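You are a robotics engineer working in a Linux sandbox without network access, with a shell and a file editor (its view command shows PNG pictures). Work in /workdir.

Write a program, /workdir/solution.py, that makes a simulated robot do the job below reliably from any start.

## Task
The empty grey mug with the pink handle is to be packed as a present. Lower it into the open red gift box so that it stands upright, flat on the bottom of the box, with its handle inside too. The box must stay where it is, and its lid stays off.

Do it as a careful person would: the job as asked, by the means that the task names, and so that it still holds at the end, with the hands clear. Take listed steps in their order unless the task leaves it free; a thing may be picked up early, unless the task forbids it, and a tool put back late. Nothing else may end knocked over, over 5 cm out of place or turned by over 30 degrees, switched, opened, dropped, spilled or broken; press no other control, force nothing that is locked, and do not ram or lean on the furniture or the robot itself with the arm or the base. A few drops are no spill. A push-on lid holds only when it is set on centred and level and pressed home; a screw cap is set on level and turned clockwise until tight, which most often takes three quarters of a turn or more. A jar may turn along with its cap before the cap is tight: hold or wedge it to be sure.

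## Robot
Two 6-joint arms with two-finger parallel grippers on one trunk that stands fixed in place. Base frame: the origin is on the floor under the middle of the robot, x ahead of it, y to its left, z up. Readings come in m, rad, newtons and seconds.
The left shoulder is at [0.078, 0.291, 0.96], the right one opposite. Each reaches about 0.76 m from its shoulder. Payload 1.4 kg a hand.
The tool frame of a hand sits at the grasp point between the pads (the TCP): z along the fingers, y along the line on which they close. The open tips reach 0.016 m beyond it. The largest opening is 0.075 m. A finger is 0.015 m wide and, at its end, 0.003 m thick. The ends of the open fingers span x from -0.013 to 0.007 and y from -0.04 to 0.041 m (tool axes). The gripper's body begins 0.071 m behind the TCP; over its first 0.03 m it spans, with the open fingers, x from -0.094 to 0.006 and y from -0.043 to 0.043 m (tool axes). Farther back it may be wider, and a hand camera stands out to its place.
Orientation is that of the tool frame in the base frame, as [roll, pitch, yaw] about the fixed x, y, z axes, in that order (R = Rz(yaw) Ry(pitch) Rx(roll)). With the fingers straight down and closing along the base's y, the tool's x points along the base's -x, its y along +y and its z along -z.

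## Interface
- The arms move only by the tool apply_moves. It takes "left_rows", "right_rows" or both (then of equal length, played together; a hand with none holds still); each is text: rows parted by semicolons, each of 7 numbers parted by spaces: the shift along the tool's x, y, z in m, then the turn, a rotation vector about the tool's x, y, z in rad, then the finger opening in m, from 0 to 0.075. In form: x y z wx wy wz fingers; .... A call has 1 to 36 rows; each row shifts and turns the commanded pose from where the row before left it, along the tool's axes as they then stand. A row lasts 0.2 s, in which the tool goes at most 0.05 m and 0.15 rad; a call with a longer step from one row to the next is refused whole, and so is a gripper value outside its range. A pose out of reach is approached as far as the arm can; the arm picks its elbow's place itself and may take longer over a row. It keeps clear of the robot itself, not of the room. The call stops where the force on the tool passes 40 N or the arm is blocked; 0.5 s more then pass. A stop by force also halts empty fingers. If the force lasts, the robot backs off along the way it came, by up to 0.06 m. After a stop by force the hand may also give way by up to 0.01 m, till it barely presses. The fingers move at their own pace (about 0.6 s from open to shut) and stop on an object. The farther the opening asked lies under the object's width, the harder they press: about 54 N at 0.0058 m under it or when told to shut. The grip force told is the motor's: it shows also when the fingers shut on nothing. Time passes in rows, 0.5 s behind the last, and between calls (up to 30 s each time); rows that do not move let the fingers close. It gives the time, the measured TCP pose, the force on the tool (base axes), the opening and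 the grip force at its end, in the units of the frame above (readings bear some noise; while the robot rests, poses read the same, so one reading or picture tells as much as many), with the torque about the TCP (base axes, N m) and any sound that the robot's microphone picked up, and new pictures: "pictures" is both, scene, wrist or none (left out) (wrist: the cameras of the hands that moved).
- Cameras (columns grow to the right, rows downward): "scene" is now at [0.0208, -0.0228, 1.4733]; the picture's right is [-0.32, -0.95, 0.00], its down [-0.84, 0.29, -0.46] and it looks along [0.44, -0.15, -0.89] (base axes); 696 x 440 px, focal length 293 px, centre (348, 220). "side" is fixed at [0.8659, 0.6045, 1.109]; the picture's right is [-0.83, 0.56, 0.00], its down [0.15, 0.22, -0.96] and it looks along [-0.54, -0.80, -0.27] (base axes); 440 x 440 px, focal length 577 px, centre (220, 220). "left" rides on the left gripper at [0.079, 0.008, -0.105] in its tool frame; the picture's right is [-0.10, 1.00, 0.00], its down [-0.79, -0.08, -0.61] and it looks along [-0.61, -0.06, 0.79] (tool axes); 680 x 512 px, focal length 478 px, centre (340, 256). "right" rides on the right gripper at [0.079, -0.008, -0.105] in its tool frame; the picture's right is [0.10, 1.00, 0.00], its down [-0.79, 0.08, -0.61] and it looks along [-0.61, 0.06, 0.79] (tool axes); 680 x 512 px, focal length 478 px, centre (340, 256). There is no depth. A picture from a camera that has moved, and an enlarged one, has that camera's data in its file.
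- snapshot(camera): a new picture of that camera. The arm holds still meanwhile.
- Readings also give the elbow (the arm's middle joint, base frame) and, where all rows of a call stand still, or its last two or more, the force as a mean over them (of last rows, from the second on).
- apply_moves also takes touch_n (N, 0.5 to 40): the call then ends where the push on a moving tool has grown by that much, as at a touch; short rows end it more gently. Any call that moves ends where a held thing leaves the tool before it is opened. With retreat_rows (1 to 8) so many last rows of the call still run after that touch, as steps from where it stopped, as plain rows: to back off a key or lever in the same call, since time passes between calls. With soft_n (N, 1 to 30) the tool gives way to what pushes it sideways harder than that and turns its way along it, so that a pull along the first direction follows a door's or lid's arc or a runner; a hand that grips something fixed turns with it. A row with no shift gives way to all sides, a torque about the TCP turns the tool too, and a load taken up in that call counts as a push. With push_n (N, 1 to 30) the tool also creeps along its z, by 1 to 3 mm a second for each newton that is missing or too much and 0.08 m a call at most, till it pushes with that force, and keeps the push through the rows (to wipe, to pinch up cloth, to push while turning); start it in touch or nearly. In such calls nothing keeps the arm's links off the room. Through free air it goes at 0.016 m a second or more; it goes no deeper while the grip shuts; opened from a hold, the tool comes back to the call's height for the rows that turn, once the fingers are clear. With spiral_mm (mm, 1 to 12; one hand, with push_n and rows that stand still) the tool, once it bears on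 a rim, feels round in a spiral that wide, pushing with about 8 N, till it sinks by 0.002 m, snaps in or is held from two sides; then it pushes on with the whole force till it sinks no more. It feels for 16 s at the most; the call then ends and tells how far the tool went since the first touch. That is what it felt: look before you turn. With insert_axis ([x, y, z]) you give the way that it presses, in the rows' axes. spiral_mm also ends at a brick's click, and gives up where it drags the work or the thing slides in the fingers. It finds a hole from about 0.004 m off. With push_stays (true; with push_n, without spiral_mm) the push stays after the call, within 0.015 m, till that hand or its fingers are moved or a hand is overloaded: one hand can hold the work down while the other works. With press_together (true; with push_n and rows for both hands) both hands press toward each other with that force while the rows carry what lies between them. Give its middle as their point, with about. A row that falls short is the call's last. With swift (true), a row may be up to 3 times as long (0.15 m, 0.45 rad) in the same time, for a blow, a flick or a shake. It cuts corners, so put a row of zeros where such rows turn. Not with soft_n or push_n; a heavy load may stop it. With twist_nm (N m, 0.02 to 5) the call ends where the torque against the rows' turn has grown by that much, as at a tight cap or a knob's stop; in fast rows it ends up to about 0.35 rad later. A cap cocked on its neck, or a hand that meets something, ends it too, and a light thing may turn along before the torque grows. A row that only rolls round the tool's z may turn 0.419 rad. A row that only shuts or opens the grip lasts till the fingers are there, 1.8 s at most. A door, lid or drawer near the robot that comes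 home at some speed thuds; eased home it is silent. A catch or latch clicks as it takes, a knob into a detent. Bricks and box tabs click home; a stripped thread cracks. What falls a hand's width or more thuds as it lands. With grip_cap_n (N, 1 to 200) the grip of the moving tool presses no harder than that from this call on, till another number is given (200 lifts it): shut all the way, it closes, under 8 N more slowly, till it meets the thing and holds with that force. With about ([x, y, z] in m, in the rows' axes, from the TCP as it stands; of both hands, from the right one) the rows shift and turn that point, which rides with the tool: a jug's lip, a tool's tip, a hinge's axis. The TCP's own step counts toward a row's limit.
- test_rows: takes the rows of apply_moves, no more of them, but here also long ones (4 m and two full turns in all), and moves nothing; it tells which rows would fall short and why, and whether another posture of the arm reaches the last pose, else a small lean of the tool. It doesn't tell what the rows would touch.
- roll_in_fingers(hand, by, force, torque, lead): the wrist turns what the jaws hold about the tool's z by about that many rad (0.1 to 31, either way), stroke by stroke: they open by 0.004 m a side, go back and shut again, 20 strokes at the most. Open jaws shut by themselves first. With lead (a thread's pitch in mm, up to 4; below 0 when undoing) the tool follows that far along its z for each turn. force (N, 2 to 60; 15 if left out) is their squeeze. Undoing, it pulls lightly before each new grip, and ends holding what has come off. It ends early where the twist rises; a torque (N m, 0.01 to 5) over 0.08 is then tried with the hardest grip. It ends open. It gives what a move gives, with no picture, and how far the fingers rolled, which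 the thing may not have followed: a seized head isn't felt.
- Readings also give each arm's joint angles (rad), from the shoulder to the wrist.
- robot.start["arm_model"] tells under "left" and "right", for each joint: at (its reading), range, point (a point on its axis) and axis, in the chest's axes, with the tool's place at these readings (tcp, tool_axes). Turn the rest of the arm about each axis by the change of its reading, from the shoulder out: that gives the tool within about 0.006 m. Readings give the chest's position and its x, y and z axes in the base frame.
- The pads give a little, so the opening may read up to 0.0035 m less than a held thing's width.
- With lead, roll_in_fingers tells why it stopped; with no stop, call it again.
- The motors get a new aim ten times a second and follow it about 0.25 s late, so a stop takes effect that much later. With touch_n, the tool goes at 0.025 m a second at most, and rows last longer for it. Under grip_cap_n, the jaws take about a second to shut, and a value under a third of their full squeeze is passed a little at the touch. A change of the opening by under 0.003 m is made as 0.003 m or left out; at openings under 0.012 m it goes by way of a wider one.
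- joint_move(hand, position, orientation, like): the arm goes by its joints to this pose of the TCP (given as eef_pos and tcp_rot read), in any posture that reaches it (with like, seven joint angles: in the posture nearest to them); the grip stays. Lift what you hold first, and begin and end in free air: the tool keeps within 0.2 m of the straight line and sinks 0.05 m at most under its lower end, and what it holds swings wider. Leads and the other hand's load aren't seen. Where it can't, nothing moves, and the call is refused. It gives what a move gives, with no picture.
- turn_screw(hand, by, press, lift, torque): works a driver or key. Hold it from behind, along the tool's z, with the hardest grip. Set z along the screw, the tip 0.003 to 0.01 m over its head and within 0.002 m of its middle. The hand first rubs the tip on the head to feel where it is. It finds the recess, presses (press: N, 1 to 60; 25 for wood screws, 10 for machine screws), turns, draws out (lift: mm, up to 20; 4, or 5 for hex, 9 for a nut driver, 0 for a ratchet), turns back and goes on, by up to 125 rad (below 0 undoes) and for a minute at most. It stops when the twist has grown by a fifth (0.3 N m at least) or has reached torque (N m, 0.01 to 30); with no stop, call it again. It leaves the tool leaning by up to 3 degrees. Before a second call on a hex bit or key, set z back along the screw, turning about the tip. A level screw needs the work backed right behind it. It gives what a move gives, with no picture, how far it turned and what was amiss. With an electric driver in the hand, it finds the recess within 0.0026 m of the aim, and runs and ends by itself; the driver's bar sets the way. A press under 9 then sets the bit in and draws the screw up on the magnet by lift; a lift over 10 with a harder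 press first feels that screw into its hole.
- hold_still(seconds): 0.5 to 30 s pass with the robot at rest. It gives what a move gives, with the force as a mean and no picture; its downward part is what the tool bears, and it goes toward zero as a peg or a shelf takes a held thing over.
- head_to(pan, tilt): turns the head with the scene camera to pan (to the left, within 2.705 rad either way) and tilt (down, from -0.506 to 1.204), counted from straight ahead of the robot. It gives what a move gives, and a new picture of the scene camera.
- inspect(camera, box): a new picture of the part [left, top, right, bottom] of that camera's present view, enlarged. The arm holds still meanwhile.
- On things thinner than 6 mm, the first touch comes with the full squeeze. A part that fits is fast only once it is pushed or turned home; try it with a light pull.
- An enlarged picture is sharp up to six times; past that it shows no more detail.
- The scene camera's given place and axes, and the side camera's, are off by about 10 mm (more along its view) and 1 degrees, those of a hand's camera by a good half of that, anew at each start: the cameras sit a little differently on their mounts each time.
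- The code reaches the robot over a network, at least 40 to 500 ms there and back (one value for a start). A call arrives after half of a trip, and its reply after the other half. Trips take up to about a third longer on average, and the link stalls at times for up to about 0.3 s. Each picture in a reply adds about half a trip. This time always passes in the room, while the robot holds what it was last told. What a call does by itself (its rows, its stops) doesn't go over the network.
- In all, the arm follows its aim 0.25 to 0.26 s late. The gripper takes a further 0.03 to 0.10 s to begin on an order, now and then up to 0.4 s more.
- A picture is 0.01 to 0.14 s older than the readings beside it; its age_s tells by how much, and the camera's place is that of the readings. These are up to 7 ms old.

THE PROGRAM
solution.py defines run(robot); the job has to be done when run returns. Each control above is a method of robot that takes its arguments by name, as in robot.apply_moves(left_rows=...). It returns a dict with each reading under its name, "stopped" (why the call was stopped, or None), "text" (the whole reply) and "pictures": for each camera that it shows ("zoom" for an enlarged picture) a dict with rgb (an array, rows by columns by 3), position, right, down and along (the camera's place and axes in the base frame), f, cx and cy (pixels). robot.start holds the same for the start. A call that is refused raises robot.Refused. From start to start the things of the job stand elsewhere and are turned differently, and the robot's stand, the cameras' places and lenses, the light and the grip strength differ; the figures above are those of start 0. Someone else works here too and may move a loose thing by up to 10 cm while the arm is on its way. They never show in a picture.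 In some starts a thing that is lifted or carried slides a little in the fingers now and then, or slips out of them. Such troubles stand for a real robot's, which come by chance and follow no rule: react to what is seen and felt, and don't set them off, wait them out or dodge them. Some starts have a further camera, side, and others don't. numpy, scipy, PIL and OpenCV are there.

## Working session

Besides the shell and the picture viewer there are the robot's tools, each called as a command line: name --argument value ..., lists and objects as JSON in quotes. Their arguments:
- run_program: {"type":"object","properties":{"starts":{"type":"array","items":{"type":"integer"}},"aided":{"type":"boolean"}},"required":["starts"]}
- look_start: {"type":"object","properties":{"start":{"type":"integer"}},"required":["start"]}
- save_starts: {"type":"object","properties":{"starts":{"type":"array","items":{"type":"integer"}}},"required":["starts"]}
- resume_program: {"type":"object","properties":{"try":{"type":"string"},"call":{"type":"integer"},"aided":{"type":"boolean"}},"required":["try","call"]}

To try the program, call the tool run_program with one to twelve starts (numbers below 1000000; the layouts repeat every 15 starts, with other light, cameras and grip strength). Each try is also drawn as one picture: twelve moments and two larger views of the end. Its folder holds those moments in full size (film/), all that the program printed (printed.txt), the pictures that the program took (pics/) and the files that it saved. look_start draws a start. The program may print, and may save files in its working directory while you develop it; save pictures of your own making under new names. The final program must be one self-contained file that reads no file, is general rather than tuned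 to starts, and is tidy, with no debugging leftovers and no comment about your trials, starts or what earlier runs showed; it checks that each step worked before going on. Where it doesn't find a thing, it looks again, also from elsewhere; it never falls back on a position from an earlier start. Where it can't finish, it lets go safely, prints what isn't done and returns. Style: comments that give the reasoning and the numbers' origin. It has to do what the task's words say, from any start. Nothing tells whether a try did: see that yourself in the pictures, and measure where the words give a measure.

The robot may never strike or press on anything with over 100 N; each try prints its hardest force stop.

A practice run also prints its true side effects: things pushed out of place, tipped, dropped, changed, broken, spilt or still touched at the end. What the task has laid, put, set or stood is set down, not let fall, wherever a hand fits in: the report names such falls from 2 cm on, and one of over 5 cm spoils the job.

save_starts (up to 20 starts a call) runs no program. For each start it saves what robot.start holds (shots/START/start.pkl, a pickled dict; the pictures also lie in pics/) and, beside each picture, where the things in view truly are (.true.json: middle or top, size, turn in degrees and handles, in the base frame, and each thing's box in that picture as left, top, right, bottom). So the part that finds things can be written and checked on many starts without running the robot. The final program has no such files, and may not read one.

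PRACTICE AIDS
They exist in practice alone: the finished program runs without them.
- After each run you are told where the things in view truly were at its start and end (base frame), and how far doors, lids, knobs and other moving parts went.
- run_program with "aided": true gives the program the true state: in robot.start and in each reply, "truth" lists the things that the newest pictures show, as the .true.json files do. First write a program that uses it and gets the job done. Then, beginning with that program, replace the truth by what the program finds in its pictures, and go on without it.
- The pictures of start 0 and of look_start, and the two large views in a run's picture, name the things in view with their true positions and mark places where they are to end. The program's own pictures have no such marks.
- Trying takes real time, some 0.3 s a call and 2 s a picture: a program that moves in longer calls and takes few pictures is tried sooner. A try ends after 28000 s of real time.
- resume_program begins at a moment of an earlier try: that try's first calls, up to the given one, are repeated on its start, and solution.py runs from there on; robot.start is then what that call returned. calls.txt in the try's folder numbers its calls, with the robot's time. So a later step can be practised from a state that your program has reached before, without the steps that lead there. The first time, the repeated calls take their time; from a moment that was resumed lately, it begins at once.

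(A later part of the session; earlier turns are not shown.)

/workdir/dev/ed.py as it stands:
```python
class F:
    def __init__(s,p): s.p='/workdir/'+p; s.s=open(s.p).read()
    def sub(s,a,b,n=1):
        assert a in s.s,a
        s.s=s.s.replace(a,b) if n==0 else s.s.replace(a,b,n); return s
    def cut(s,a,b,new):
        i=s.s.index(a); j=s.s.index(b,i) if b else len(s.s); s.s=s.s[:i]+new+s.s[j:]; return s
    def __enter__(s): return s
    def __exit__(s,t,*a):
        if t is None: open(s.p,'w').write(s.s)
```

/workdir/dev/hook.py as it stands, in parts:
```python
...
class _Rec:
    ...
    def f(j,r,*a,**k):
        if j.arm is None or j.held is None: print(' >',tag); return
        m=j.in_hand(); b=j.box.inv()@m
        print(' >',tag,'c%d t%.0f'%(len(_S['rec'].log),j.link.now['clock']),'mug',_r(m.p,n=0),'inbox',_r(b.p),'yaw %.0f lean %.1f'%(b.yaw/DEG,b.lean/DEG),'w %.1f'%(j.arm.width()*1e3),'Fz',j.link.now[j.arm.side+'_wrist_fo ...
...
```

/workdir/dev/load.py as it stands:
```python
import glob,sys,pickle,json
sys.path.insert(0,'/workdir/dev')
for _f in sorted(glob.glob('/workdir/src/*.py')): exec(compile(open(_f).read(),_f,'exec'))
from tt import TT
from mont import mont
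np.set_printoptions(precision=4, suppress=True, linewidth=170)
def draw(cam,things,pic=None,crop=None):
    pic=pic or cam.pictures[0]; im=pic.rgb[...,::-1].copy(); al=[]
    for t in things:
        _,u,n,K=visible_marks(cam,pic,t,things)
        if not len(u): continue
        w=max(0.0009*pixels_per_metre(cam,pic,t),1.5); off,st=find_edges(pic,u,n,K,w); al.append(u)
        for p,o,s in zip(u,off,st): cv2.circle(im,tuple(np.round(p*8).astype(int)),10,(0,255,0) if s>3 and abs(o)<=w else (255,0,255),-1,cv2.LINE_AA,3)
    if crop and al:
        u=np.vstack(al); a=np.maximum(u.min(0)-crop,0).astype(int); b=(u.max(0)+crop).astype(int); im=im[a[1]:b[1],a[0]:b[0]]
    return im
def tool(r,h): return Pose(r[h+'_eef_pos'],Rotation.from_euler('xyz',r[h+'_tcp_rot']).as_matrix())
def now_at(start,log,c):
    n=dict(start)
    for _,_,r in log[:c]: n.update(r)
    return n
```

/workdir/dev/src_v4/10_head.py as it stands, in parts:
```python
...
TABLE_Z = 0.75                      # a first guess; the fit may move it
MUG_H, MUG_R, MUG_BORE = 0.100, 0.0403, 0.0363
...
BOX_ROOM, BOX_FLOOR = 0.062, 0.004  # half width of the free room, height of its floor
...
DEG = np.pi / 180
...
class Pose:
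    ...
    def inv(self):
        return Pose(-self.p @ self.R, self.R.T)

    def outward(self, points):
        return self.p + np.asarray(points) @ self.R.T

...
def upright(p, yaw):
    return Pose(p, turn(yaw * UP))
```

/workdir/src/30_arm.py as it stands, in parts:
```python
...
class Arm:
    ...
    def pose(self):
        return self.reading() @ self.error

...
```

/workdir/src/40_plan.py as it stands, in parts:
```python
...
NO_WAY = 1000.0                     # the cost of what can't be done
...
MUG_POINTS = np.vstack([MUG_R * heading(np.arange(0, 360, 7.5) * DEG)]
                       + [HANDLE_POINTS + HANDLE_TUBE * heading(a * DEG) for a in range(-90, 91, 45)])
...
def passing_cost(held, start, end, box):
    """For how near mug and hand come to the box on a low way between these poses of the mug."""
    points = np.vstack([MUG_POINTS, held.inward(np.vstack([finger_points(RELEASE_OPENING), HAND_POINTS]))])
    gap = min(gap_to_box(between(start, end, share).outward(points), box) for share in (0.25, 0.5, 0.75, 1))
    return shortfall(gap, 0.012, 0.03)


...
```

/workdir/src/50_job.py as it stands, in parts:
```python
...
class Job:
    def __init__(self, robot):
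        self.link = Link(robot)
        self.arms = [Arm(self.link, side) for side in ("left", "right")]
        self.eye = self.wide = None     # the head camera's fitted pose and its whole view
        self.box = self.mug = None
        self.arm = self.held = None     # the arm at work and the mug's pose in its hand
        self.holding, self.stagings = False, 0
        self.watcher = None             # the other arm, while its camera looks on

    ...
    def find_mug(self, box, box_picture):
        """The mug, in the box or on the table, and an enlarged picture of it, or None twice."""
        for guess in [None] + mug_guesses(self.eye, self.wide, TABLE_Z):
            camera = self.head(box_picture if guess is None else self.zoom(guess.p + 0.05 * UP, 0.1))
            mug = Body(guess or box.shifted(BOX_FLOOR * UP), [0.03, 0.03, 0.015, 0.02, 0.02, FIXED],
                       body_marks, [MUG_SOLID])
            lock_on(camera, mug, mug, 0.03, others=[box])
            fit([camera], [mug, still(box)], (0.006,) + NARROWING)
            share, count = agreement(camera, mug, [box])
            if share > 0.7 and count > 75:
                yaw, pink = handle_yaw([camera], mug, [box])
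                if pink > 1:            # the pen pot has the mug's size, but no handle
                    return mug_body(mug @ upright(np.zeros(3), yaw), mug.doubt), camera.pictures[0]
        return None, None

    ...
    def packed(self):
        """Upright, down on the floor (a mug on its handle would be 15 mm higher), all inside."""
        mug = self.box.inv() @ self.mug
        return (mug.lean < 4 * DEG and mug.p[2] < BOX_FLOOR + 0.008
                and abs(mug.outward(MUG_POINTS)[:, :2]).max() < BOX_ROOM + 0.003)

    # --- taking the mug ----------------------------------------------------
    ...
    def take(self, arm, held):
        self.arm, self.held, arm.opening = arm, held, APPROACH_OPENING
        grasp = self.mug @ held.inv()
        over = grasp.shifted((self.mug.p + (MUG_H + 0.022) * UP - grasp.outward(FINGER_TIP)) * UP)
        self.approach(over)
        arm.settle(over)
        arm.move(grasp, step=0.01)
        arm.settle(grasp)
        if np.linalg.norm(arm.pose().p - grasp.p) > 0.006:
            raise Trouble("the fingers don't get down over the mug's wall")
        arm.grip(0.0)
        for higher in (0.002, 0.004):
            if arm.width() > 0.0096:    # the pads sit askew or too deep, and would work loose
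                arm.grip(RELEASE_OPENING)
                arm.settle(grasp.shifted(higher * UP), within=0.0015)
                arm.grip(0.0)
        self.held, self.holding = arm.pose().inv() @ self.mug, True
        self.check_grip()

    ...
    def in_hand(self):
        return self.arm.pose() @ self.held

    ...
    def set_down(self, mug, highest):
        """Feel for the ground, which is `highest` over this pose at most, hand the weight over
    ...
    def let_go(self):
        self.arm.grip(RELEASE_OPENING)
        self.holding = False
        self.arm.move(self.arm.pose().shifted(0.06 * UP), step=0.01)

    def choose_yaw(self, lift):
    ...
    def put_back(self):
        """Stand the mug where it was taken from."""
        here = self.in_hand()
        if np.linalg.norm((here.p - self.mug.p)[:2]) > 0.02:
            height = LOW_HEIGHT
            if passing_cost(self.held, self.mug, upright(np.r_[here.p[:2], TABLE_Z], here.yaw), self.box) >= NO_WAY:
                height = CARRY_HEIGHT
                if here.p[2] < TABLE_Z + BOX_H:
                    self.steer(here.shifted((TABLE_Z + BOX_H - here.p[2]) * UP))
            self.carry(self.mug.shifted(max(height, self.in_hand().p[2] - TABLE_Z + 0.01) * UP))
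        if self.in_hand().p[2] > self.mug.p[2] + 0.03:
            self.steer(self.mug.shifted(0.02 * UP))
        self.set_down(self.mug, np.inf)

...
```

```bash
cd /workdir && grep -n -E "fit02[1-9]|fit03[01]|survey|let_go|watch" runs/013_start43/detail.txt | cut -c1-330 | head -40
```

```text
6:fit004 c7 survey | 0.92/142 p[587.1, -186.5, 749.2] y31 l0.0 d[-8.0, -2.0, -0.8] | 1.00/204 p[588.6, 42.4, 750.8] y-16 l0.0 d[-5.6, -2.1, 0.8] | cam[1.0, 0.0, -3.0] [-0.2, 0.7, 0.0]
7: > survey packed False ('mug', [0.612, 0.029, 0.8], -35.0, 0, 0.75)
16:fit010 c19 survey | 0.93/124 p[587.2, -186.7, 749.5] y31 l0.0 d[-8.1, -2.4, -0.5] | 0.99/154 p[654.7, 100.6, 750.5] y-15 l0.0 d[-6.5, -2.3, 0.5] | cam[1.0, 0.0, -3.0] [-0.3, 0.7, 0.0]
17: > survey packed False ('mug', [0.678, 0.09, 0.8], -34.0, 0, 0.75)
25: > let_go c49 t73 mug [591.0, -2.0, 792.0] inbox [98.6, 156.1, 42.1] yaw -37 lean 1.8 w 20.2 Fz -2.3 spare 53 TRUE mug [625.0, -10.0] y-24 tilt 0 foot 0 box [598.0, -191.0] y122 clear -133
29:fit016 c55 survey | 0.96/168 p[582.1, -182.4, 749.5] y31 l0.0 d[-13.2, 1.9, -0.5] | 0.97/251 p[596.1, 3.9, 750.5] y-5 l0.0 d[-9.0, 1.4, 0.5] | cam[1.0, -0.0, 2.0] [0.1, 1.1, 0.0]
30: > survey packed False ('mug', [0.625, -0.01, 0.8], -24.0, 0, 0.75)
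38:fit019 c72 post_watcher | 1.00/124 | cam[-9.0, 4.0, 2.0] [-0.4, 1.4, -0.4]
39:fit020 c74 post_watcher | 0.99/124 | cam[0.0, -1.0, 0.0] [0.0, -0.0, -0.1]
40:fit021 c76 watch | 0.99/98 0.99/123 p[582.8, -182.6, 749.5] y31 l0.0 d[0.7, -0.2, 0.0] | 1.00/107 0.95/110 p[564.5, -175.6, 880.2] y-14 l1.1 d[-3.0, 0.0, -1.2] | cam[2.0, -0.0, 1.0] [0.1, 0.2, -0.1]
41: > watch c76 t113 mug [565.0, -176.0, 880.0] inbox [-12.0, 15.3, 130.7] yaw -45 lean 1.1 w 7.4 Fz -2.6 spare 116 TRUE mug [595.0, -195.0] y-33 tilt 1 foot 130 box [598.0, -191.0] y122 clear 7
43:fit022 c80 watch | 1.00/102 1.00/108 p[582.7, -182.6, 749.5] y31 l0.0 d[-0.1, 0.0, 0.0] | 0.97/99 0.99/100 p[571.8, -179.1, 869.2] y-13 l0.4 d[0.3, 0.8, 0.9] | cam[1.0, 0.0, 1.0] [0.0, 0.3, -0.0]
44: > watch c80 t116 mug [572.0, -179.0, 869.0] inbox [-7.6, 8.6, 119.7] yaw -44 lean 0.4 w 7.4 Fz -4.7 spare 115 TRUE mug [602.0, -198.0] y-32 tilt 1 foot 119 box [598.0, -191.0] y122 clear 12
46:fit023 c87 watch | 0.98/103 1.00/103 p[582.6, -182.6, 749.5] y31 l0.0 d[-0.1, -0.0, 0.0] | 0.99/97 0.95/100 p[570.4, -181.3, 849.4] y-13 l0.3 d[-0.3, -0.0, -0.0] | cam[1.0, 0.0, 1.0] [0.1, 0.3, -0.1]
47: > watch c87 t122 mug [570.0, -181.0, 849.0] inbox [-9.8, 7.4, 100.0] yaw -44 lean 0.3 w 7.4 Fz -4.8 spare 122 TRUE mug [602.0, -200.0] y-32 tilt 0 foot 99 box [598.0, -191.0] y122 clear 11
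49:fit024 c96 watch | 1.00/89 0.98/104 p[582.2, -182.3, 749.5] y31 l0.0 d[-0.4, 0.2, 0.0] | 1.00/90 0.88/145 p[571.4, -180.4, 812.2] y-13 l0.2 d[-0.3, -0.2, 0.1] | cam[2.0, 0.0, 1.0] [0.1, 0.3, -0.2]
50: > watch c96 t130 mug [571.0, -180.0, 812.0] inbox [-8.3, 7.2, 62.7] yaw -44 lean 0.2 w 7.4 Fz -1.9 spare 137 TRUE mug [603.0, -199.0] y-32 tilt 0 foot 62 box [598.0, -191.0] y122 clear 12
52:fit025 c103 watch | 1.00/86 0.99/104 p[582.2, -182.3, 749.5] y31 l0.0 d[-0.0, 0.0, 0.0] | 1.00/71 0.94/118 p[571.9, -179.4, 776.0] y-13 l0.5 d[0.6, -0.5, 0.5] | cam[2.0, 0.0, 1.0] [0.0, 0.3, -0.2]
53: > watch c103 t136 mug [572.0, -179.0, 776.0] inbox [-7.3, 7.8, 26.5] yaw -44 lean 0.5 w 7.4 Fz -1.2 spare 148 TRUE mug [603.0, -199.0] y-32 tilt 1 foot 25 box [598.0, -191.0] y122 clear 12
54: > let_go c112 t149 mug [570.0, -180.0, 798.0] inbox [-9.2, 8.4, 48.6] yaw -44 lean 0.7 w 20.4 Fz -2.3 spare 138 TRUE mug [606.0, -199.0] y-32 tilt 0 foot 4 box [598.0, -191.0] y122 clear 11
55:fit026 c118 find_box | 1.00/124 p[595.2, -184.3, 758.3] y31 l1.0 d[13.0, -2.0, 8.8]
56:fit027 c118 find_mug | 0.98/120 p[583.0, -180.9, 767.3] y31 l0.5 d[-12.2, 3.5, 5.1] | 1.00/124
57:fit028 c118 survey | 1.00/124 p[583.8, -180.1, 750.0] y31 l0.0 d[-11.4, 4.2, -0.0] | 0.91/132 p[571.6, -176.6, 759.5] y163 l0.7 d[-11.4, 4.3, 5.5] | cam[1.0, -0.0, 2.0] [0.4, 1.0, -0.0]
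58: > survey packed False ('mug', [0.606, -0.199, 0.804], -32.0, 0, 0.754)
61:fit029 c121 find_box | 1.00/124 p[595.1, -184.3, 758.3] y31 l1.0 d[11.3, -4.2, 8.3]
62:fit030 c121 find_mug | 0.99/120 p[582.8, -180.8, 767.6] y31 l0.4 d[-12.3, 3.5, 5.3] | 1.00/124
63:fit031 c121 survey | 1.00/124 p[583.9, -180.0, 750.0] y31 l0.0 d[-11.2, 4.3, -0.0] | 0.92/131 p[571.6, -176.5, 759.6] y164 l0.7 d[-11.1, 4.3, 5.6] | cam[1.0, -0.0, 2.0] [0.4, 0.9, -0.0]
64: > survey packed False ('mug', [0.606, -0.199, 0.804], -32.0, 0, 0.754)
69:fit034 c124 survey | 1.00/124 p[583.9, -180.0, 750.0] y31 l0.0 d[-11.2, 4.3, -0.0] | 0.92/130 p[571.6, -176.5, 759.6] y165 l0.7 d[-11.2, 4.3, 5.6] | cam[1.0, -0.0, 2.0] [0.4, 0.9, -0.0]
70: > survey packed False ('mug', [0.606, -0.199, 0.804], -32.0, 0, 0.754)
75:fit037 c127 survey | 1.00/124 p[583.9, -180.0, 750.0] y31 l0.0 d[-11.2, 4.3, -0.0] | 0.92/131 p[571.7, -176.5, 759.5] y164 l0.7 d[-11.1, 4.3, 5.5] | cam[1.0, -0.0, 2.0] [0.4, 0.9, -0.0]
76: > survey packed False ('mug', [0.606, -0.199, 0.804], -32.0, 0, 0.754)
81:fit040 c130 survey | 1.00/124 p[583.9, -180.0, 750.0] y31 l0.0 d[-11.2, 4.3, -0.0] | 0.92/130 p[571.6, -176.5, 759.5] y165 l0.7 d[-11.1, 4.3, 5.5] | cam[1.0, -0.0, 2.0] [0.4, 0.9, -0.0]
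82: > survey packed False ('mug', [0.606, -0.199, 0.804], -32.0, 0, 0.754)
87:fit043 c133 survey | 1.00/124 p[583.9, -180.0, 750.0] y31 l0.0 d[-11.2, 4.3, -0.0] | 0.92/130 p[571.5, -176.5, 759.6] y165 l0.7 d[-11.2, 4.3, 5.6] | cam[1.0, -0.0, 2.0] [0.4, 0.9, -0.0]
88: > survey packed False ('mug', [0.606, -0.199, 0.804], -32.0, 0, 0.754)
93:fit046 c136 survey | 1.00/124 p[583.9, -180.0, 750.0] y31 l0.0 d[-11.2, 4.3, -0.0] | 0.92/130 p[571.6, -176.5, 759.5] y165 l0.7 d[-11.1, 4.3, 5.5] | cam[1.0, -0.0, 2.0] [0.4, 0.9, -0.0]
94: > survey packed False ('mug', [0.606, -0.199, 0.804], -32.0, 0, 0.754)
99:fit049 c139 survey | 1.00/124 p[583.9, -180.0, 750.0] y31 l0.0 d[-11.2, 4.3, -0.0] | 0.92/130 p[571.6, -176.5, 759.5] y165 l0.7 d[-11.1, 4.3, 5.5] | cam[1.0, -0.0, 2.0] [0.4, 0.9, -0.0]
100: > survey packed False ('mug', [0.606, -0.199, 0.804], -32.0, 0, 0.754)
```

View /workdir/runs/013_start43/fit028_survey.jpg

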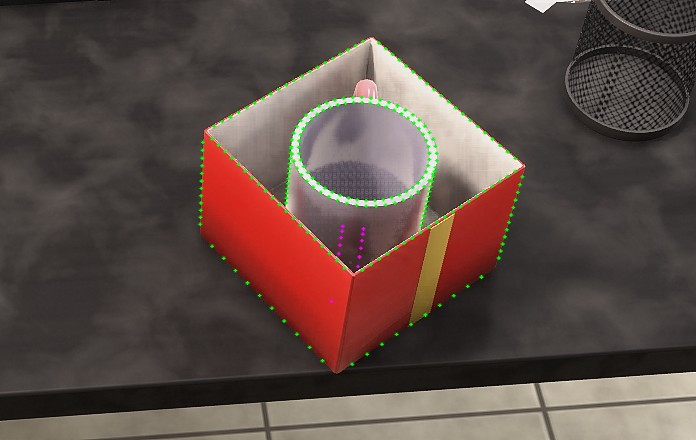

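```bash
cd /workdir && cat dev/sv.py | head -60; grep -h -B1 "survey packed True" runs/01[0-3]*/detail.txt | grep "^fit" | sed -E 's/.*p\[[^]]*, ([0-9.]+)\] y[-0-9]+ l0.0.*\| ([0-9.]+)\/([0-9]+) p\[[^]]*, ([0-9.]+)\] y[-0-9]+ l([0-9.]+).*/\1 \2 \3 \4 \5/' | awk '{printf "%.1f/%s/%s/%s  ", $4-$1, $5, $2, $3} END {print ""}'
```

```text
exec(open('dev/load.py').read())
from PIL import Image
def pics_by_call(d,log):
    fs=sorted(f for f in glob.glob(d+'/pics/*.png') if not f.split('/')[-1].startswith('000'))
    out={}; i=0
    for c,(n,k,r) in enumerate(log):
        if n in('snapshot','inspect','head_to') and i<len(fs):
            want={'snapshot':k.get('camera'),'inspect':'zoom','head_to':'scene'}[n]
            assert fs[i].endswith(want+'.png'),(d,c,fs[i],want)
            out[c]=fs[i]; i+=1
    return out
def data(f):
    j=json.load(open(f[:-4]+'.json')); j['rgb']=np.array(Image.open(f).convert('RGB')); return j
class Fake:
    class Refused(Exception): pass
    def __init__(s,start,log,c,pics): s.start=now_at(start,log,c+1); s.start['arm_model']=start['arm_model']; s.log,s.c,s.pics=log,c,pics; s.start['chest position']=start['chest position']
    def inspect(s,**k):
        if s.log[s.c+1][0]=='inspect': s.c+=1
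        return dict(s.log[s.c][2],pictures={'zoom':data(s.pics[s.c])})
def surveys(pat):
    for d in sorted(glob.glob('runs/'+pat)):
        try: start,log=pickle.load(open(d+'/log.pkl','rb')); pics=pics_by_call(d,log)
        except Exception as e: print(d,repr(e)[:80]); continue
        for c,(n,k,r) in enumerate(log):
            if n=='head_to' and c in pics and c+1<len(log) and log[c+1][0]=='inspect':
                j=Job(Fake(start,log,c,pics)); j.wide=Picture(data(pics[c])); j.eye=j.wide.told
                yield '%s:c%d'%(d[5:],c+1),j,{t['name']:t for t in r.get('truth',[]) if 'centre' in t}
if __name__=='__main__':
    S=[]; H=handle_yaw
    def handle_yaw(cams,mug,others=()):
        S.append((tag,cams,mug.pose(),[o.pose() for o in others],T.get('mug'))); return H(cams,mug,others)
    for tag,j,T in surveys(sys.argv[1]):
        try:
            b,bp=j.find_box()
            if b: j.find_mug(b,bp)
        except Exception as e: print(tag,repr(e))
    pickle.dump([(t,[(c.p,c.R,dict(rgb=c.pictures[0].rgb,f=c.pictures[0].f,cx=c.pictures[0].centre[0]+.5,cy=c.pictures[0].centre[1]+.5,position=c.p,right=c.R[:,0],down=c.R[:,1],along=c.R[:,2]),[(q.p,q.R,s) for q,s in c.screens]) for c in cams],(m.p,m.R),[(o.p,o.R) for o in os],T) for t,cams,m,os,T in S],open('/tmp/handles.pkl','wb')); print(len(S))
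10.0/0.7/0.90/157  9.2/0.8/0.91/164  9.5/0.6/0.95/129  9.9/0.8/0.93/165  9.6/0.8/0.91/165  9.4/0.7/0.97/142  9.2/0.9/0.93/153  8.9/0.8/0.88/164  9.1/0.8/0.90/156  8.7/0.6/0.97/152  10.5/0.7/0.97/160  9.6/0.6/0.91/160  9.7/0.8/0.98/163  7.4/0.6/0.94/153  8.9/0.7/0.91/164  8.5/0.6/0.96/158  9.7/0.7/0.90/157  9.1/0.7/0.93/164  9.6/0.8/0.96/166  8.0/0.6/0.95/150  9.4/0.6/0.92/147  9.5/0.8/0.92/158  8.7/0.6/0.96/127  9.0/0.7/0.91/155  8.3/0.5/0.92/156  9.4/0.8/0.89/157  9.7/0.7/0.96/159  7.0/0.7/0.94/152  9.0/0.7/0.93/159  9.5/0.7/0.91/158  10.6/0.8/0.93/161  9.7/0.6/0.92/146  10.2/0.7/0.95/164  10.1/0.7/0.93/145  9.1/0.6/0.96/160  9.8/0.7/0.90/151  9.1/0.8/0.91/161  8.5/0.8/0.91/167  9.9/0.9/0.97/163  10.1/0.8/0.94/163  9.5/0.7/0.93/148  8.9/0.8/0.89/167  
```

```bash
cd /workdir && python3 dev/su.py '013*' | cut -c1-220; grep -h -A2 find_box runs/01[1-3]*/detail.txt | grep find_mug | awk '{print $5}' | tr '\n' ' ' | fold -w 200 | head -12
```

```text
013_start18 boxmove 1@c63 yaw 0 | maxtilt 3 | first watch tilt 3 foot 140 | inside clear [12, 11] tilt [0, 0] | watches 5 minshare 0.86 w ['6.9'] ['6.9'] spare 43
013_start32 boxmove 1@c62 yaw 0 | maxtilt 3 | first watch tilt 3 foot 142 | inside clear [11, 10] tilt [0, 1] | watches 5 minshare 0.77 w ['7.3'] ['7.3'] spare 71
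013_start33 boxmove 1@c63 yaw 0 | maxtilt 4 | first watch tilt 3 foot 138 | inside clear [11, 11] tilt [0, 1] | watches 5 minshare 0.79 w ['6.7'] ['6.5'] spare 45
013_start35 boxmove 1@c69 yaw 0 | maxtilt 9 | first watch tilt 9 foot 122 | inside clear [11, 10, 12] tilt [1, 1, 1] | watches 5 minshare 0.75 w ['7.5'] ['6.1'] spare 46
013_start37 boxmove 1@c58 yaw 0 | maxtilt 9 | first watch tilt 9 foot 129 | inside clear [11, 12] tilt [0, 1] | watches 5 minshare 0.75 w ['8.4'] ['6.7'] spare 56
013_start39 boxmove 1@c67 yaw 0 | maxtilt 4 | first watch tilt 4 foot 131 | inside clear [11, 13] tilt [0, 0] | watches 5 minshare 0.91 w ['7.8'] ['7.7'] spare 72
013_start41 boxmove 1@c66 yaw 0 | maxtilt 3 | first watch tilt 3 foot 143 | inside clear [11, 10] tilt [1, 1] | watches 5 minshare 0.86 w ['8.8'] ['8.6'] spare 27
013_start42 boxmove 1@c62 yaw 0 | maxtilt 3 | first watch tilt 3 foot 127 | inside clear [9, 12] tilt [1, 0] | watches 5 minshare 0.85 w ['7.8'] ['7.8'] spare 65
013_start43 boxmove 1@c108 yaw 0 | maxtilt 3 | first watch tilt 1 foot 130 | inside clear [11, 12, 12] tilt [0, 0, 1] | watches 5 minshare 0.93 w ['7.4', '7.7'] ['7.4'] spare 45
013_start47 boxmove 1@c64 yaw 0 | maxtilt 3 | first watch tilt 3 foot 144 | inside clear [12, 9] tilt [1, 2] | watches 5 minshare 0.85 w ['7.3'] ['7.3'] spare 70
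013_start48 boxmove 1@c61 yaw 0 | maxtilt 3 | first watch tilt 3 foot 141 | inside clear [11, 12] tilt [0, 0] | watches 5 minshare 0.79 w ['6.9'] ['6.8'] spare 43
013_start52 boxmove 1@c60 yaw 0 | maxtilt 3 | first watch tilt 3 foot 136 | inside clear [12, 12] tilt [0, 0] | watches 5 minshare 0.81 w ['8.3'] ['8.0'] spare 57
0.14/96 0.97/148 0.96/141 0.18/128 0.97/148 0.18/128 0.97/148 0.99/128 0.24/95 0.99/148 0.98/130 0.16/94 0.99/148 0.14/99 0.99/148 0.17/90 0.96/148 0.99/128 0.25/137 0.99/148 1.00/129 0.19/118 1.00/14
8 0.21/119 0.99/148 0.15/118 0.93/148 0.97/137 0.23/131 0.94/148 0.97/140 0.25/129 0.99/148 0.98/130 0.13/120 0.99/148 0.08/126 0.99/148 0.16/121 0.99/148 0.99/126 0.17/138 0.99/148 0.99/130 0.09/120 
0.99/148 0.99/131 0.26/121 0.99/148 1.00/131 0.19/134 0.95/148 0.16/134 0.93/148 0.17/134 0.93/148 0.19/134 0.94/148 0.93/132 0.12/85 0.95/148 0.99/129 0.18/125 0.98/148 0.97/119 0.12/93 0.97/148 0.99
/140 0.16/126 0.97/148 0.18/126 0.95/148 0.98/128 0.10/97 0.97/148 0.14/118 0.97/148 0.15/119 0.96/148 0.98/128 0.27/135 0.99/148 0.22/135 0.99/148 0.98/126 0.13/118 0.99/148 0.09/80 0.97/148 0.98/136
 0.14/133 0.95/148 0.16/133 0.28/148 0.14/98 0.57/47 0.11/73 0.28/148 0.16/120 0.31/128 0.27/128 0.56/50 0.16/129 0.28/148 0.13/132 0.26/148 0.21/91 0.25/148 0.14/71 0.28/148 0.17/128 0.26/148 0.13/98
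 0.61/46 0.14/114 0.28/148 0.20/128 0.28/144 0.27/127 0.63/46 0.11/129 0.26/148 0.11/99 0.31/127 0.30/127 0.63/43 0.14/72 0.29/148 0.18/128 0.29/148 0.30/128 0.63/46 0.15/74 0.28/148 0.17/122 0.24/148
 0.30/127 0.64/44 0.17/77 0.30/148 0.20/127 0.28/142 0.30/128 0.72/40 0.13/119 0.29/148 0.12/111 0.28/140 0.27/128 0.74/34 0.07/98 0.28/148 0.17/128 0.27/146 0.26/127 0.65/43 0.12/120 0.29/148 0.17/12
6 0.28/148 0.30/129 0.67/42 0.14/72 0.28/148 0.13/112 0.98/148 0.97/133 0.18/89 0.96/148 0.12/96 0.99/148 0.99/127 0.20/124 1.00/148 0.20/123 1.00/148 0.21/123 0.97/148 1.00/131 0.19/134 0.94/148 0.94
/131 0.18/109 0.97/148 0.98/129 0.17/129 0.95/148 0.94/131 0.26/135 0.99/148 0.99/127 0.11/133 0.95/148 0.98/138 0.17/86 0.95/148 0.12/88 0.97/148 0.97/130 0.21/129 0.99/148 1.00/133 0.14/118 0.98/148
 0.99/129 0.18/124 0.95/148 0.20/125 0.98/148 0.22/125 0.95/148 0.98/120 0.99/120 0.99/120 0.99/120 0.99/120 0.99/120 0.99/120 0.99/120 0.99/120 0.99/120 0.21/104 0.99/148 1.00/130 0.12/120 0.95/148 0
.95/133 0.10/109 0.97/148 0.96/142 
```

```bash
cd /workdir && cp -r src dev/src_v5 && python3 - <<'EOF'
exec(open('dev/ed.py').read())
with F('src/50_job.py') as f:
    f.sub('''                if pink > 1:            # the pen pot has the mug's size, but no handle
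''','''                if pink > 1 or guess is None:       # the pen pot has the mug's size, but no handle
''')
    f.sub('''        """Upright, down on the floor (a mug on its handle would be 15 mm higher), all inside."""
        mug = self.box.inv() @ self.mug
        return (mug.lean < 4 * DEG and mug.p[2] < BOX_FLOOR + 0.008
                and abs(mug.outward(MUG_POINTS)[:, :2]).max() < BOX_ROOM + 0.003)
''','''        """Does the mug stand upright on the box's floor?  One camera tells its height to 7 mm.
        The handle is then inside too: caught on the rim, it tips the mug or holds it 40 mm up."""
        mug = self.box.inv() @ self.mug
        return mug.lean < 4 * DEG and mug.p[2] < BOX_FLOOR + 0.015 and abs(mug.p[:2]).max() < BOX_ROOM - MUG_R + 0.008
''')
EOF
cat dev/so.py | head -30; python3 dev/so.py '0*' 2>/dev/null | cut -c1-200 | tail -30
```

```text
exec(open('dev/load.py').read())
def mugT(r):
    for t in r.get('truth') or []:
        if t['name']=='mug' and 'centre' in t: return t
tot=0
for d in sorted(glob.glob('runs/'+sys.argv[1])):
    try: start,log=pickle.load(open(d+'/log.pkl','rb'))
    except Exception: continue
    g=None; n_g=0
    for c,(n,k,r) in enumerate(log):
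        if n!='apply_moves': continue
        h='left' if 'left_rows' in k else 'right'
        rows=np.array([[float(v) for v in x.split()] for x in k[h+'_rows'].split(';')])
        if rows[0,6]==0 and g is None: g=dict(h=h,t=r['clock'],p=np.array(r[h+'_eef_pos']),path=0,last=np.array(r[h+'_eef_pos']),w=[r[h+'_grip_width']],m=mugT(r)); n_g+=1; tot+=1; continue
        if g and h==g['h']:
            p=np.array(r[h+'_eef_pos']); g['path']+=np.linalg.norm(p-g['last']); g['last']=p
            if r['stopped'] and 'left the tool' in r['stopped']:
                m=mugT(r); m2=[mugT(x[2]) for x in log[c+1:c+6] if mugT(x[2])]; m2=m2[-1] if m2 else None; mb=mugT(log[c-1][2])
                print('%-12s c%-3d grip#%d t+%.1f path %3.0f up %3.0f across %3.0f row %s/%d step %.0f w %s before tilt %s foot %s -> after %s'%(d[5:],c+1,n_g,r['clock']-g['t'],g['path']*1e3,(p-g['p'])[2]*1e3,np.linalg.norm((p-g['p'])[:2])*1e3,r['stopped'].split()[3],len(rows),np.linalg.norm(rows[0,:3])*1e3,np.round(np.array(g['w'])*1e3,1)[-3:],mb and mb['tilt'],mb and round(mb['foot_top_z'][0]*1e3-750),m2 and (np.round((np.array(m2['centre'])-g['m']['centre'])*1e3).astype(int).tolist(),m2['tilt']) if g['m'] else None)); g=None
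            elif rows[0,6]>0: g=None
            else: g['w'].append(r[h+'_grip_width'])
print(tot,'grips')
007_start2   c18  grip#1 t+4.7 path 114 up 110 across   7 row 6/8 step 15 w [7.7 7.7] before tilt 2 foot 0 -> after None
008_start1   c38  grip#1 t+3.8 path 112 up 111 across   5 row 6/8 step 15 w [9.2 8.9] before tilt 5 foot 2 -> after ([22, 20, -5], 0)
008_start5   c19  grip#1 t+4.1 path 101 up  99 across   7 row 5/8 step 14 w [10.7  7.8] before tilt 5 foot -1 -> after ([-12, 13, -1], 0)
009_start1   c55  grip#1 t+5.6 path  71 up  53 across  38 row 6/11 step 8 w [8.4 8.4 8.4] before tilt 1 foot 17 -> after ([-12, 16, -1], 0)
009_start6   c24  grip#1 t+8.5 path 184 up  53 across 155 row 16/16 step 10 w [6.5 6.5 6.5] before tilt 2 foot 20 -> after ([-87, -87, 0], 0)
010_start1   c322 grip#6 t+5.0 path 152 up 152 across   2 row 8/8 step 14 w [9.2 8.9] before tilt 2 foot 6 -> after ([20, -70, -1], 0)
010_start1   c363 grip#7 t+3.9 path 114 up 113 across   5 row 6/8 step 14 w [13.2  7.8] before tilt 7 foot -5 -> after ([1, 53, 0], 0)
010_start1   c382 grip#8 t+4.1 path 116 up 115 across   3 row 6/8 step 15 w [9.5 8.6] before tilt 2 foot 0 -> after ([15, -39, 0], 0)
010_start11  c19  grip#1 t+4.8 path 114 up 112 across   4 row 6/8 step 14 w [8.4 8.2] before tilt 1 foot 5 -> after ([-27, -20, 0], 0)
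010_start5   c154 grip#3 t+4.3 path 122 up 121 across   5 row 6/8 step 14 w [10.7  8.4] before tilt 4 foot 0 -> after ([-25, 36, 0], 0)
011_start25  c24  grip#1 t+5.8 path  81 up  58 across  45 row 8/11 step 7 w [8.1 8.1 8.1] before tilt 1 foot 19 -> after ([-24, 25, -1], 0)
012_start35  c20  grip#1 t+3.9 path  81 up  79 across   8 row 4/9 step 14 w [8.2 7.7] before tilt 0 foot 1 -> after ([-7, 0, -1], 0)
012_start37  c20  grip#1 t+6.8 path 237 up 160 across 102 row 6/18 step 17 w [7.8 7.8 7.8] before tilt 2 foot 131 -> after ([7157, -6849, -60764], 66)
111 grips
```

```bash
cd /workdir && python3 - <<'EOF'
exec(open('dev/ed.py').read())
with F('src/50_job.py') as f:
    f.sub('''        """Stand the mug where it was taken from."""
        here = self.in_hand()
''','''        """Stand the mug where it was taken from or, if that fails thrice, on what is under it."""
        here, self.returns = self.in_hand(), self.returns + 1
        below = upright(np.r_[here.p[:2], TABLE_Z], here.yaw)
        if self.returns > 3:
            return self.set_down(below, np.inf)
''')
    f.sub('''            if passing_cost(self.held, self.mug, upright(np.r_[here.p[:2], TABLE_Z], here.yaw), self.box) >= NO_WAY:
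''','''            if passing_cost(self.held, self.mug, below, self.box) >= NO_WAY:
''')
    f.sub('''        self.holding, self.stagings = False, 0
''','''        self.holding = False
        self.stagings = self.returns = 0    # moves across the table so far; attempts to put the mug back
''')
    f.sub('''        self.held, self.holding = arm.pose().inv() @ self.mug, True
''','''        self.held, self.holding, self.returns = arm.pose().inv() @ self.mug, True, 0
''')
EOF
./build.sh; cat runs/01[1-3]*/printed.txt | grep -v calls | cut -c1-110 | sed -E 's/[0-9]+/N/g' | sort | uniq -c | sort -rn
```

```text
     34 Done: the mug stands in the box, handle inside, and the hands are clear.
     12 Starting over: I can't find the mug standing upright.
      9 Starting over: neither arm can take the mug and reach the box with it.
      5 Starting over: the mug is no longer under the hand.
      3 Starting over: the mug is no longer where it was.
      2 Starting over: the right arm was stopped (stopped in row N (right hand): the held thing left the tool; the com
      2 Starting over: the box is no longer where it was.
      1 Starting over: the left arm was stopped (stopped in row N (left hand): the held thing left the tool; the comma
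      1 Not done: the mug is not packed (neither arm can take the mug and reach the box with it).
      1 Not done: the mug is not packed (I can't find the mug standing upright).
```

run_program --starts '[43,53,54,55,56,57,58,59,60,61,62,63]' --aided true

```text
start 43: the program ran to its end; ended at 86 s after 63 calls; force stops 0; side effects: none; picture: runs/014_start43/film.png
truly, at the start (base frame, m): mug middle [0.612, 0.029, 0.8], turned -35.0 degrees; gift box middle [0.598, -0.191, 0.798], turned 122.0 degrees; box lid middle [0.64, 0.33, 0.776], turned -90.0 degrees
truly, at the end (base frame, m): mug middle [0.606, -0.199, 0.804], turned -37.0 degrees
truly, parts that move: ink pad lid turns from 0 (shut) to 180 (open) degrees: 180 at the start, 180 to 180 on the way, 180 at the end; stapler arm turns from 0 (shut) to 9 (open) degrees: -0 at the start, -0 to -0 on the way, -0 at the end
Done: the mug stands in the box, handle inside, and the hands are clear.
calls 63 cpu 4

start 53: the program ran to its end; ended at 135 s after 89 calls; force stops 0; side effects: none; picture: runs/014_start53/film.png
truly, at the start (base frame, m): mug middle [0.576, 0.069, 0.8], turned 40.0 degrees; gift box top [0.53, -0.105, 0.754], turned -144.0 degrees; gift box middle [0.53, -0.105, 0.798], turned -144.0 degrees; pen pot middle [0.54, -0.337, 0.799], turned -90.0 degrees; box lid middle [0.54, 0.33, 0.776], turned -90.0 degrees
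truly, at the end (base frame, m): mug middle [0.542, -0.104, 0.804], turned 63.0 degrees; pen pot middle [0.54, -0.337, 0.799], turned -90.0 degrees; box lid middle [0.54, 0.33, 0.776], turned -90.0 degrees
truly, parts that move: stapler arm turns from 0 (shut) to 9 (open) degrees: -0 at the start, -0 to -0 on the way, -0 at the end; ink pad lid turns from 0 (shut) to 180 (open) degrees: 180 at the start, 180 to 180 on the way, 180 at the end; kitchen scale tare button slides from 0 (shut) to 2 (open) mm: -0 at the start, -0 to -0 on the way, -0 at the end
Starting over: the left arm was stopped (stopped in row 5 (left hand): the held thing left the tool; the commanded pose is now the measured one).
Done: the mug stands in the box, handle inside, and the hands are clear.
calls 89 cpu 6

start 54: the program ran to its end; ended at 111 s after 83 calls; force stops 0; side effects: none; picture: runs/014_start54/film.png
truly, at the start (base frame, m): mug middle [0.557, 0.02, 0.8], turned -127.0 degrees; gift box top [0.595, -0.158, 0.754], turned -137.0 degrees; gift box middle [0.595, -0.158, 0.798], turned -137.0 degrees; box lid middle [0.59, 0.33, 0.776], turned -90.0 degrees
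truly, at the end (base frame, m): mug middle [0.593, -0.163, 0.804], turned -108.0 degrees; box lid middle [0.59, 0.33, 0.776], turned -90.0 degrees
truly, parts that move: ink pad lid turns from 0 (shut) to 180 (open) degrees: 180 at the start, 180 to 180 on the way, 180 at the end; stapler arm turns from 0 (shut) to 9 (open) degrees: -0 at the start, -0 to -0 on the way, -0 at the end; kitchen scale tare button slides from 0 (shut) to 2 (open) mm: -0 at the start, -0 to -0 on the way, -0 at the end; punch button slides from 0 (shut) to 6 (open) mm: -0 at the start, -0 to -0 on the way, -0 at the end
Starting over: the mug is no longer where it was.
Done: the mug stands in the box, handle inside, and the hands are clear.
calls 83 cpu 5

start 55: the program ran to its end; ended at 151 s after 105 calls; force stops 0; side effects: none; picture: runs/014_start55/film.png
truly, at the start (base frame, m): mug middle [0.677, 0.061, 0.8], turned -70.0 degrees; box lid middle [0.64, 0.38, 0.776], turned -90.0 degrees
truly, at the end (base frame, m): mug middle [0.705, -0.15, 0.804], turned -110.0 degrees
truly, parts that move: stapler arm turns from 0 (shut) to 9 (open) degrees: -0 at the start, -0 to -0 on the way, -0 at the end; ink pad lid turns from 0 (shut) to 180 (open) degrees: 180 at the start, 180 to 180 on the way, 180 at the end; kitchen scale tare button slides from 0 (shut) to 2 (open) mm: -0 at the start, -0 to -0 on the way, -0 at the end; punch button slides from 0 (shut) to 6 (open) mm: -0 at the start, -0 to -0 on the way, -0 at the end
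Done: the mug stands in the box, handle inside, and the hands are clear.
calls 105 cpu 19

start 56: the program ran to its end; ended at 117 s after 81 calls; force stops 0; side effects: none; picture: runs/014_start56/film.png
truly, at the start (base frame, m): mug middle [0.566, 0.118, 0.8], turned -78.0 degrees; box lid middle [0.59, 0.28, 0.776], turned -90.0 degrees; gift box middle [0.6, -0.055, 0.798], turned 69.0 degrees; pen pot middle [0.59, -0.377, 0.799], turned -90.0 degrees
truly, at the end (base frame, m): mug middle [0.6, -0.062, 0.804], turned -85.0 degrees; pen pot middle [0.59, -0.377, 0.799], turned -90.0 degrees
truly, parts that move: stapler arm turns from 0 (shut) to 9 (open) degrees: -0 at the start, -0 to -0 on the way, -0 at the end; ink pad lid turns from 0 (shut) to 180 (open) degrees: 180 at the start, 180 to 180 on the way, 180 at the end
Done: the mug stands in the box, handle inside, and the hands are clear.
calls 81 cpu 5

start 57: the program ran to its end; ended at 158 s after 120 calls; force stops 0; side effects: none; picture: runs/014_start57/film.png
truly, at the start (base frame, m): mug middle [0.611, 0.026, 0.8], turned 42.0 degrees; gift box middle [0.617, -0.163, 0.798], turned 1.0 degrees; box lid middle [0.64, 0.33, 0.776], turned -90.0 degrees
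truly, at the end (base frame, m): mug middle [0.631, -0.162, 0.804], turned 26.0 degrees
truly, parts that move: ink pad lid turns from 0 (shut) to 180 (open) degrees: 180 at the start, 180 to 180 on the way, 180 at the end; stapler arm turns from 0 (shut) to 9 (open) degrees: -0 at the start, -0 to -0 on the way, -0 at the end
Starting over: the mug is no longer under the hand.
Done: the mug stands in the box, handle inside, and the hands are clear.
calls 120 cpu 14

start 58: the program ran to its end; ended at 88 s after 71 calls; force stops 0; side effects: none; picture: runs/014_start58/film.png
truly, at the start (base frame, m): mug middle [0.612, 0.029, 0.8], turned -35.0 degrees; gift box top [0.598, -0.191, 0.754], turned 122.0 degrees; gift box middle [0.598, -0.191, 0.798], turned 122.0 degrees; pen pot middle [0.712, -0.4, 0.799], turned -90.0 degrees; box lid middle [0.64, 0.33, 0.776], turned -90.0 degrees
truly, at the end (base frame, m): mug middle [0.606, -0.198, 0.804], turned -32.0 degrees
truly, parts that move: ink pad lid turns from 0 (shut) to 180 (open) degrees: 180 at the start, 180 to 180 on the way, 180 at the end; stapler arm turns from 0 (shut) to 9 (open) degrees: -0 at the start, -0 to -0 on the way, -0 at the end
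Done: the mug stands in the box, handle inside, and the hands are clear.
calls 71 cpu 4

start 59: the program ran to its end; ended at 283 s after 325 calls; force stops 0; side effects: mug tipped; mug was dropped, not set down; picture: runs/014_start59/film.png
truly, at the start (base frame, m): mug middle [0.686, -0.023, 0.8], turned -64.0 degrees; gift box middle [0.546, -0.244, 0.798], turned 149.0 degrees; box lid middle [0.59, 0.33, 0.776], turned -90.0 degrees
truly, at the end (base frame, m): mug middle [0.66, -0.077, 0.776], turned 26.0 degrees
truly, parts that move: stapler arm turns from 0 (shut) to 9 (open) degrees: -0 at the start, -0 to -0 on the way, -0 at the end; ink pad lid turns from 0 (shut) to 180 (open) degrees: 180 at the start, 180 to 180 on the way, 180 at the end; kitchen scale tare button slides from 0 (shut) to 2 (open) mm: -0 at the start, -0 to -0 on the way, -0 at the end
Starting over: the mug is no longer under the hand.
Starting over: the right arm was stopped (stopped in row 9 (right hand): the held thing left the tool; the commanded pose is now the measured one).
Starting over: I can't find the mug standing upright.
Starting over: I can't find the mug standing upright.
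Starting over: I can't find the mug standing upright.
Starting over: I can't find the mug standing upright.
Starting over: I can't find the mug standing upright.
Starting over: I can't find the mug standing upright.
Starting over: I can't find the mug standing upright.
Starting over: I can't find the mug standing upright.
Starting over: I can't find the mug standing upright.
Starting over: I can't find the mug standing upright.
Not done: the mug is not packed (I can't find the mug standing upright).
calls 325 cpu 39

start 60: the program ran to its end; ended at 169 s after 102 calls; force stops 0; side effects: none; picture: runs/014_start60/film.png
truly, at the start (base frame, m): mug middle [0.631, 0.139, 0.8], turned 161.0 degrees; gift box middle [0.562, -0.088, 0.798], turned 52.0 degrees; pen pot middle [0.59, -0.356, 0.799], turned -90.0 degrees; box lid middle [0.59, 0.33, 0.776], turned -90.0 degrees
truly, at the end (base frame, m): mug middle [0.56, -0.084, 0.804], turned 168.0 degrees; gift box top [0.562, -0.088, 0.754], turned 52.0 degrees; pen pot middle [0.59, -0.356, 0.799], turned -90.0 degrees
truly, parts that move: stapler arm turns from 0 (shut) to 9 (open) degrees: -0 at the start, -0 to -0 on the way, -0 at the end; ink pad lid turns from 0 (shut) to 180 (open) degrees: 180 at the start, 180 to 180 on the way, 180 at the end
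Starting over: the mug is no longer where it was.
Starting over: the right arm was stopped (stopped in row 7 (right hand): the held thing left the tool; the commanded pose is now the measured one).
Done: the mug stands in the box, handle inside, and the hands are clear.
calls 102 cpu 9

start 61: the program ran to its end; ended at 89 s after 68 calls; force stops 0; side effects: none; picture: runs/014_start61/film.png
truly, at the start (base frame, m): mug middle [0.667, 0.09, 0.8], turned -133.0 degrees; gift box top [0.592, -0.109, 0.754], turned -150.0 degrees; gift box middle [0.592, -0.109, 0.798], turned -150.0 degrees; box lid middle [0.64, 0.28, 0.776], turned -90.0 degrees; pen pot middle [0.64, -0.355, 0.799], turned -90.0 degrees
truly, at the end (base frame, m): mug middle [0.587, -0.122, 0.804], turned -124.0 degrees
truly, parts that move: stapler arm turns from 0 (shut) to 9 (open) degrees: -0 at the start, -0 to -0 on the way, -0 at the end; ink pad lid turns from 0 (shut) to 180 (open) degrees: 180 at the start, 180 to 180 on the way, 180 at the end
Done: the mug stands in the box, handle inside, and the hands are clear.
calls 68 cpu 4

start 62: the program ran to its end; ended at 109 s after 71 calls; force stops 0; side effects: none; picture: runs/014_start62/film.png
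truly, at the start (base frame, m): mug middle [0.475, 0.152, 0.8], turned 71.0 degrees; gift box middle [0.609, -0.204, 0.798], turned -179.0 degrees; box lid middle [0.54, 0.33, 0.776], turned -90.0 degrees; pen pot middle [0.54, -0.501, 0.799], turned -90.0 degrees
truly, at the end (base frame, m): mug middle [0.623, -0.202, 0.804], turned 30.0 degrees; pen pot middle [0.54, -0.501, 0.799], turned -90.0 degrees; box lid middle [0.54, 0.33, 0.776], turned -90.0 degrees
truly, parts that move: stapler arm turns from 0 (shut) to 9 (open) degrees: -0 at the start, -0 to -0 on the way, -0 at the end; ink pad lid turns from 0 (shut) to 180 (open) degrees: 180 at the start, 180 to 180 on the way, 180 at the end; punch button slides from 0 (shut) to 6 (open) mm: -0 at the start, -0 to -0 on the way, -0 at the end
Done: the mug stands in the box, handle inside, and the hands are clear.
calls 71 cpu 6

start 63: the program ran to its end; ended at 108 s after 81 calls; force stops 0; side effects: none; picture: runs/014_start63/film.png
truly, at the start (base frame, m): mug middle [0.509, -0.052, 0.8], turned -131.0 degrees; box lid middle [0.59, 0.28, 0.776], turned -90.0 degrees; gift box middle [0.599, -0.411, 0.798], turned 46.0 degrees; pen pot middle [0.59, -0.571, 0.799], turned -90.0 degrees
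truly, at the end (base frame, m): mug middle [0.6, -0.404, 0.804], turned 157.0 degrees; gift box middle [0.599, -0.411, 0.799], turned 46.0 degrees; pen pot middle [0.59, -0.571, 0.799], turned -90.0 degrees
truly, parts that move: ink pad lid turns from 0 (shut) to 180 (open) degrees: 180 at the start, 180 to 180 on the way, 180 at the end; stapler arm turns from 0 (shut) to 9 (open) degrees: -0 at the start, -0 to -0 on the way, -0 at the end
Starting over: the mug is no longer under the hand.
Done: the mug stands in the box, handle inside, and the hands are clear.
calls 81 cpu 10
```

```bash
cd /workdir && python3 dev/so.py '014*' | cut -c1-220; grep -v "^fit" runs/014_start59/detail.txt | head -20 | cut -c1-280
```

```text
014_start53  c21  grip#1 t+3.6 path  94 up  90 across   4 row 5/9 step 14 w [7. 7.] before tilt 1 foot 0 -> after ([38, 5, 0], 0)
014_start59  c74  grip#3 t+4.6 path 167 up 166 across   5 row 9/9 step 14 w [8.8 7.4] before tilt 2 foot 1 -> after ([17, 43, -24], 89)
014_start60  c27  grip#1 t+5.4 path 129 up 128 across   4 row 7/9 step 14 w [7. 7.] before tilt 1 foot 2 -> after ([-22, 71, 0], 0)
20 grips
 > survey packed False ('mug', [0.686, -0.023, 0.8], -64.0, 0, 0.75) ('box', [0.546, -0.244, 0.798], 149.0, 0, 0.75)
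 > plan cost 20.1 right side -1 tilt 64 swing -16 handle -53 play 12.3
 > staging cost 7.6 left tilt 60 to [551.3, -44.7, 750.2] -40
 > take c25 t37 mug [671.0, 0.0, 750.0] inbox [268.5, 12.9, 0.5] yaw -102 lean 0.0 w 7.4 Fz 0.3 spare 40 TRUE mug [689.0, -23.0] y-66 tilt 1 foot 0 box [546.0, -244.0] y149 clear -252
 > lift c26 t40 mug [672.0, 6.0, 768.0] inbox [274.0, 15.5, 18.3] yaw -102 lean 1.0 w 7.4 Fz -4.6 spare 40 TRUE mug [689.0, -17.0] y-66 tilt 3 foot 13 box [546.0, -244.0] y149 clear -257
 > carry c28 t43 mug [555.0, -39.0, 779.0] inbox [175.4, 92.2, 28.8] yaw -100 lean 1.4 w 7.4 Fz -4.7 spare 116 off [4.1, 6.0, 3.4] TRUE mug [575.0, -58.0] y-63 tilt 4 foot 22 box [546.0, -244.0] y149 clear -162
 > let_go c42 t60 mug [549.0, -44.0, 794.0] inbox [168.1, 94.7, 44.1] yaw -99 lean 1.0 w 20.3 Fz -2.3 spare 109 TRUE mug [577.0, -64.0] y-63 tilt 0 foot 0 box [546.0, -244.0] y149 clear -158
 > survey packed False ('mug', [0.577, -0.064, 0.8], -63.0, 0, 0.75) ('box', [0.546, -0.244, 0.798], 149.0, 0, 0.75)
 > plan cost 3.9 right side -1 tilt 40 swing -16 handle -53 play 12.3
  ## take trouble: the mug is no longer under the hand
Starting over: the mug is no longer under the hand.
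 > survey packed False ('mug', [0.643, -0.12, 0.8], -65.0, 0, 0.75) ('box', [0.546, -0.244, 0.798], 149.0, 0, 0.75)
 > plan cost 8.2 right side 1 tilt 52 swing 0 handle -64 play 10.4
 > take c72 t101 mug [631.0, -95.0, 750.0] inbox [165.5, -2.1, 0.7] yaw -104 lean 0.0 w 8.8 Fz 1.1 spare 78 TRUE mug [643.0, -120.0] y-66 tilt 0 foot 0 box [546.0, -244.0] y149 clear -145
 > rise after 8 of 167 mm, room 148 -> 155
 > lift c73 t103 mug [627.0, -95.0, 756.0] inbox [163.7, 1.3, 6.1] yaw -104 lean 1.4 w 7.4 Fz -5.5 spare 74 TRUE mug [645.0, -118.0] y-62 tilt 2 foot 1 box [546.0, -244.0] y149 clear -146
   !! 74 apply_moves stopped in row 9 (right hand): the held thing left the tool; the commanded pose is now the measured one ['stopped in row 9 (right hand): the held thing left the tool; the commanded pose is now the measured one']
  ## carry trouble: the right arm was stopped (stopped in row 9 (right hand): the held thing left the tool; the commanded pose is now the measured one)
Starting over: the right arm was stopped (stopped in row 9 (right hand): the held thing left the tool; the commanded pose is now the measured one).
  ## survey trouble: I can't find the mug standing upright
```

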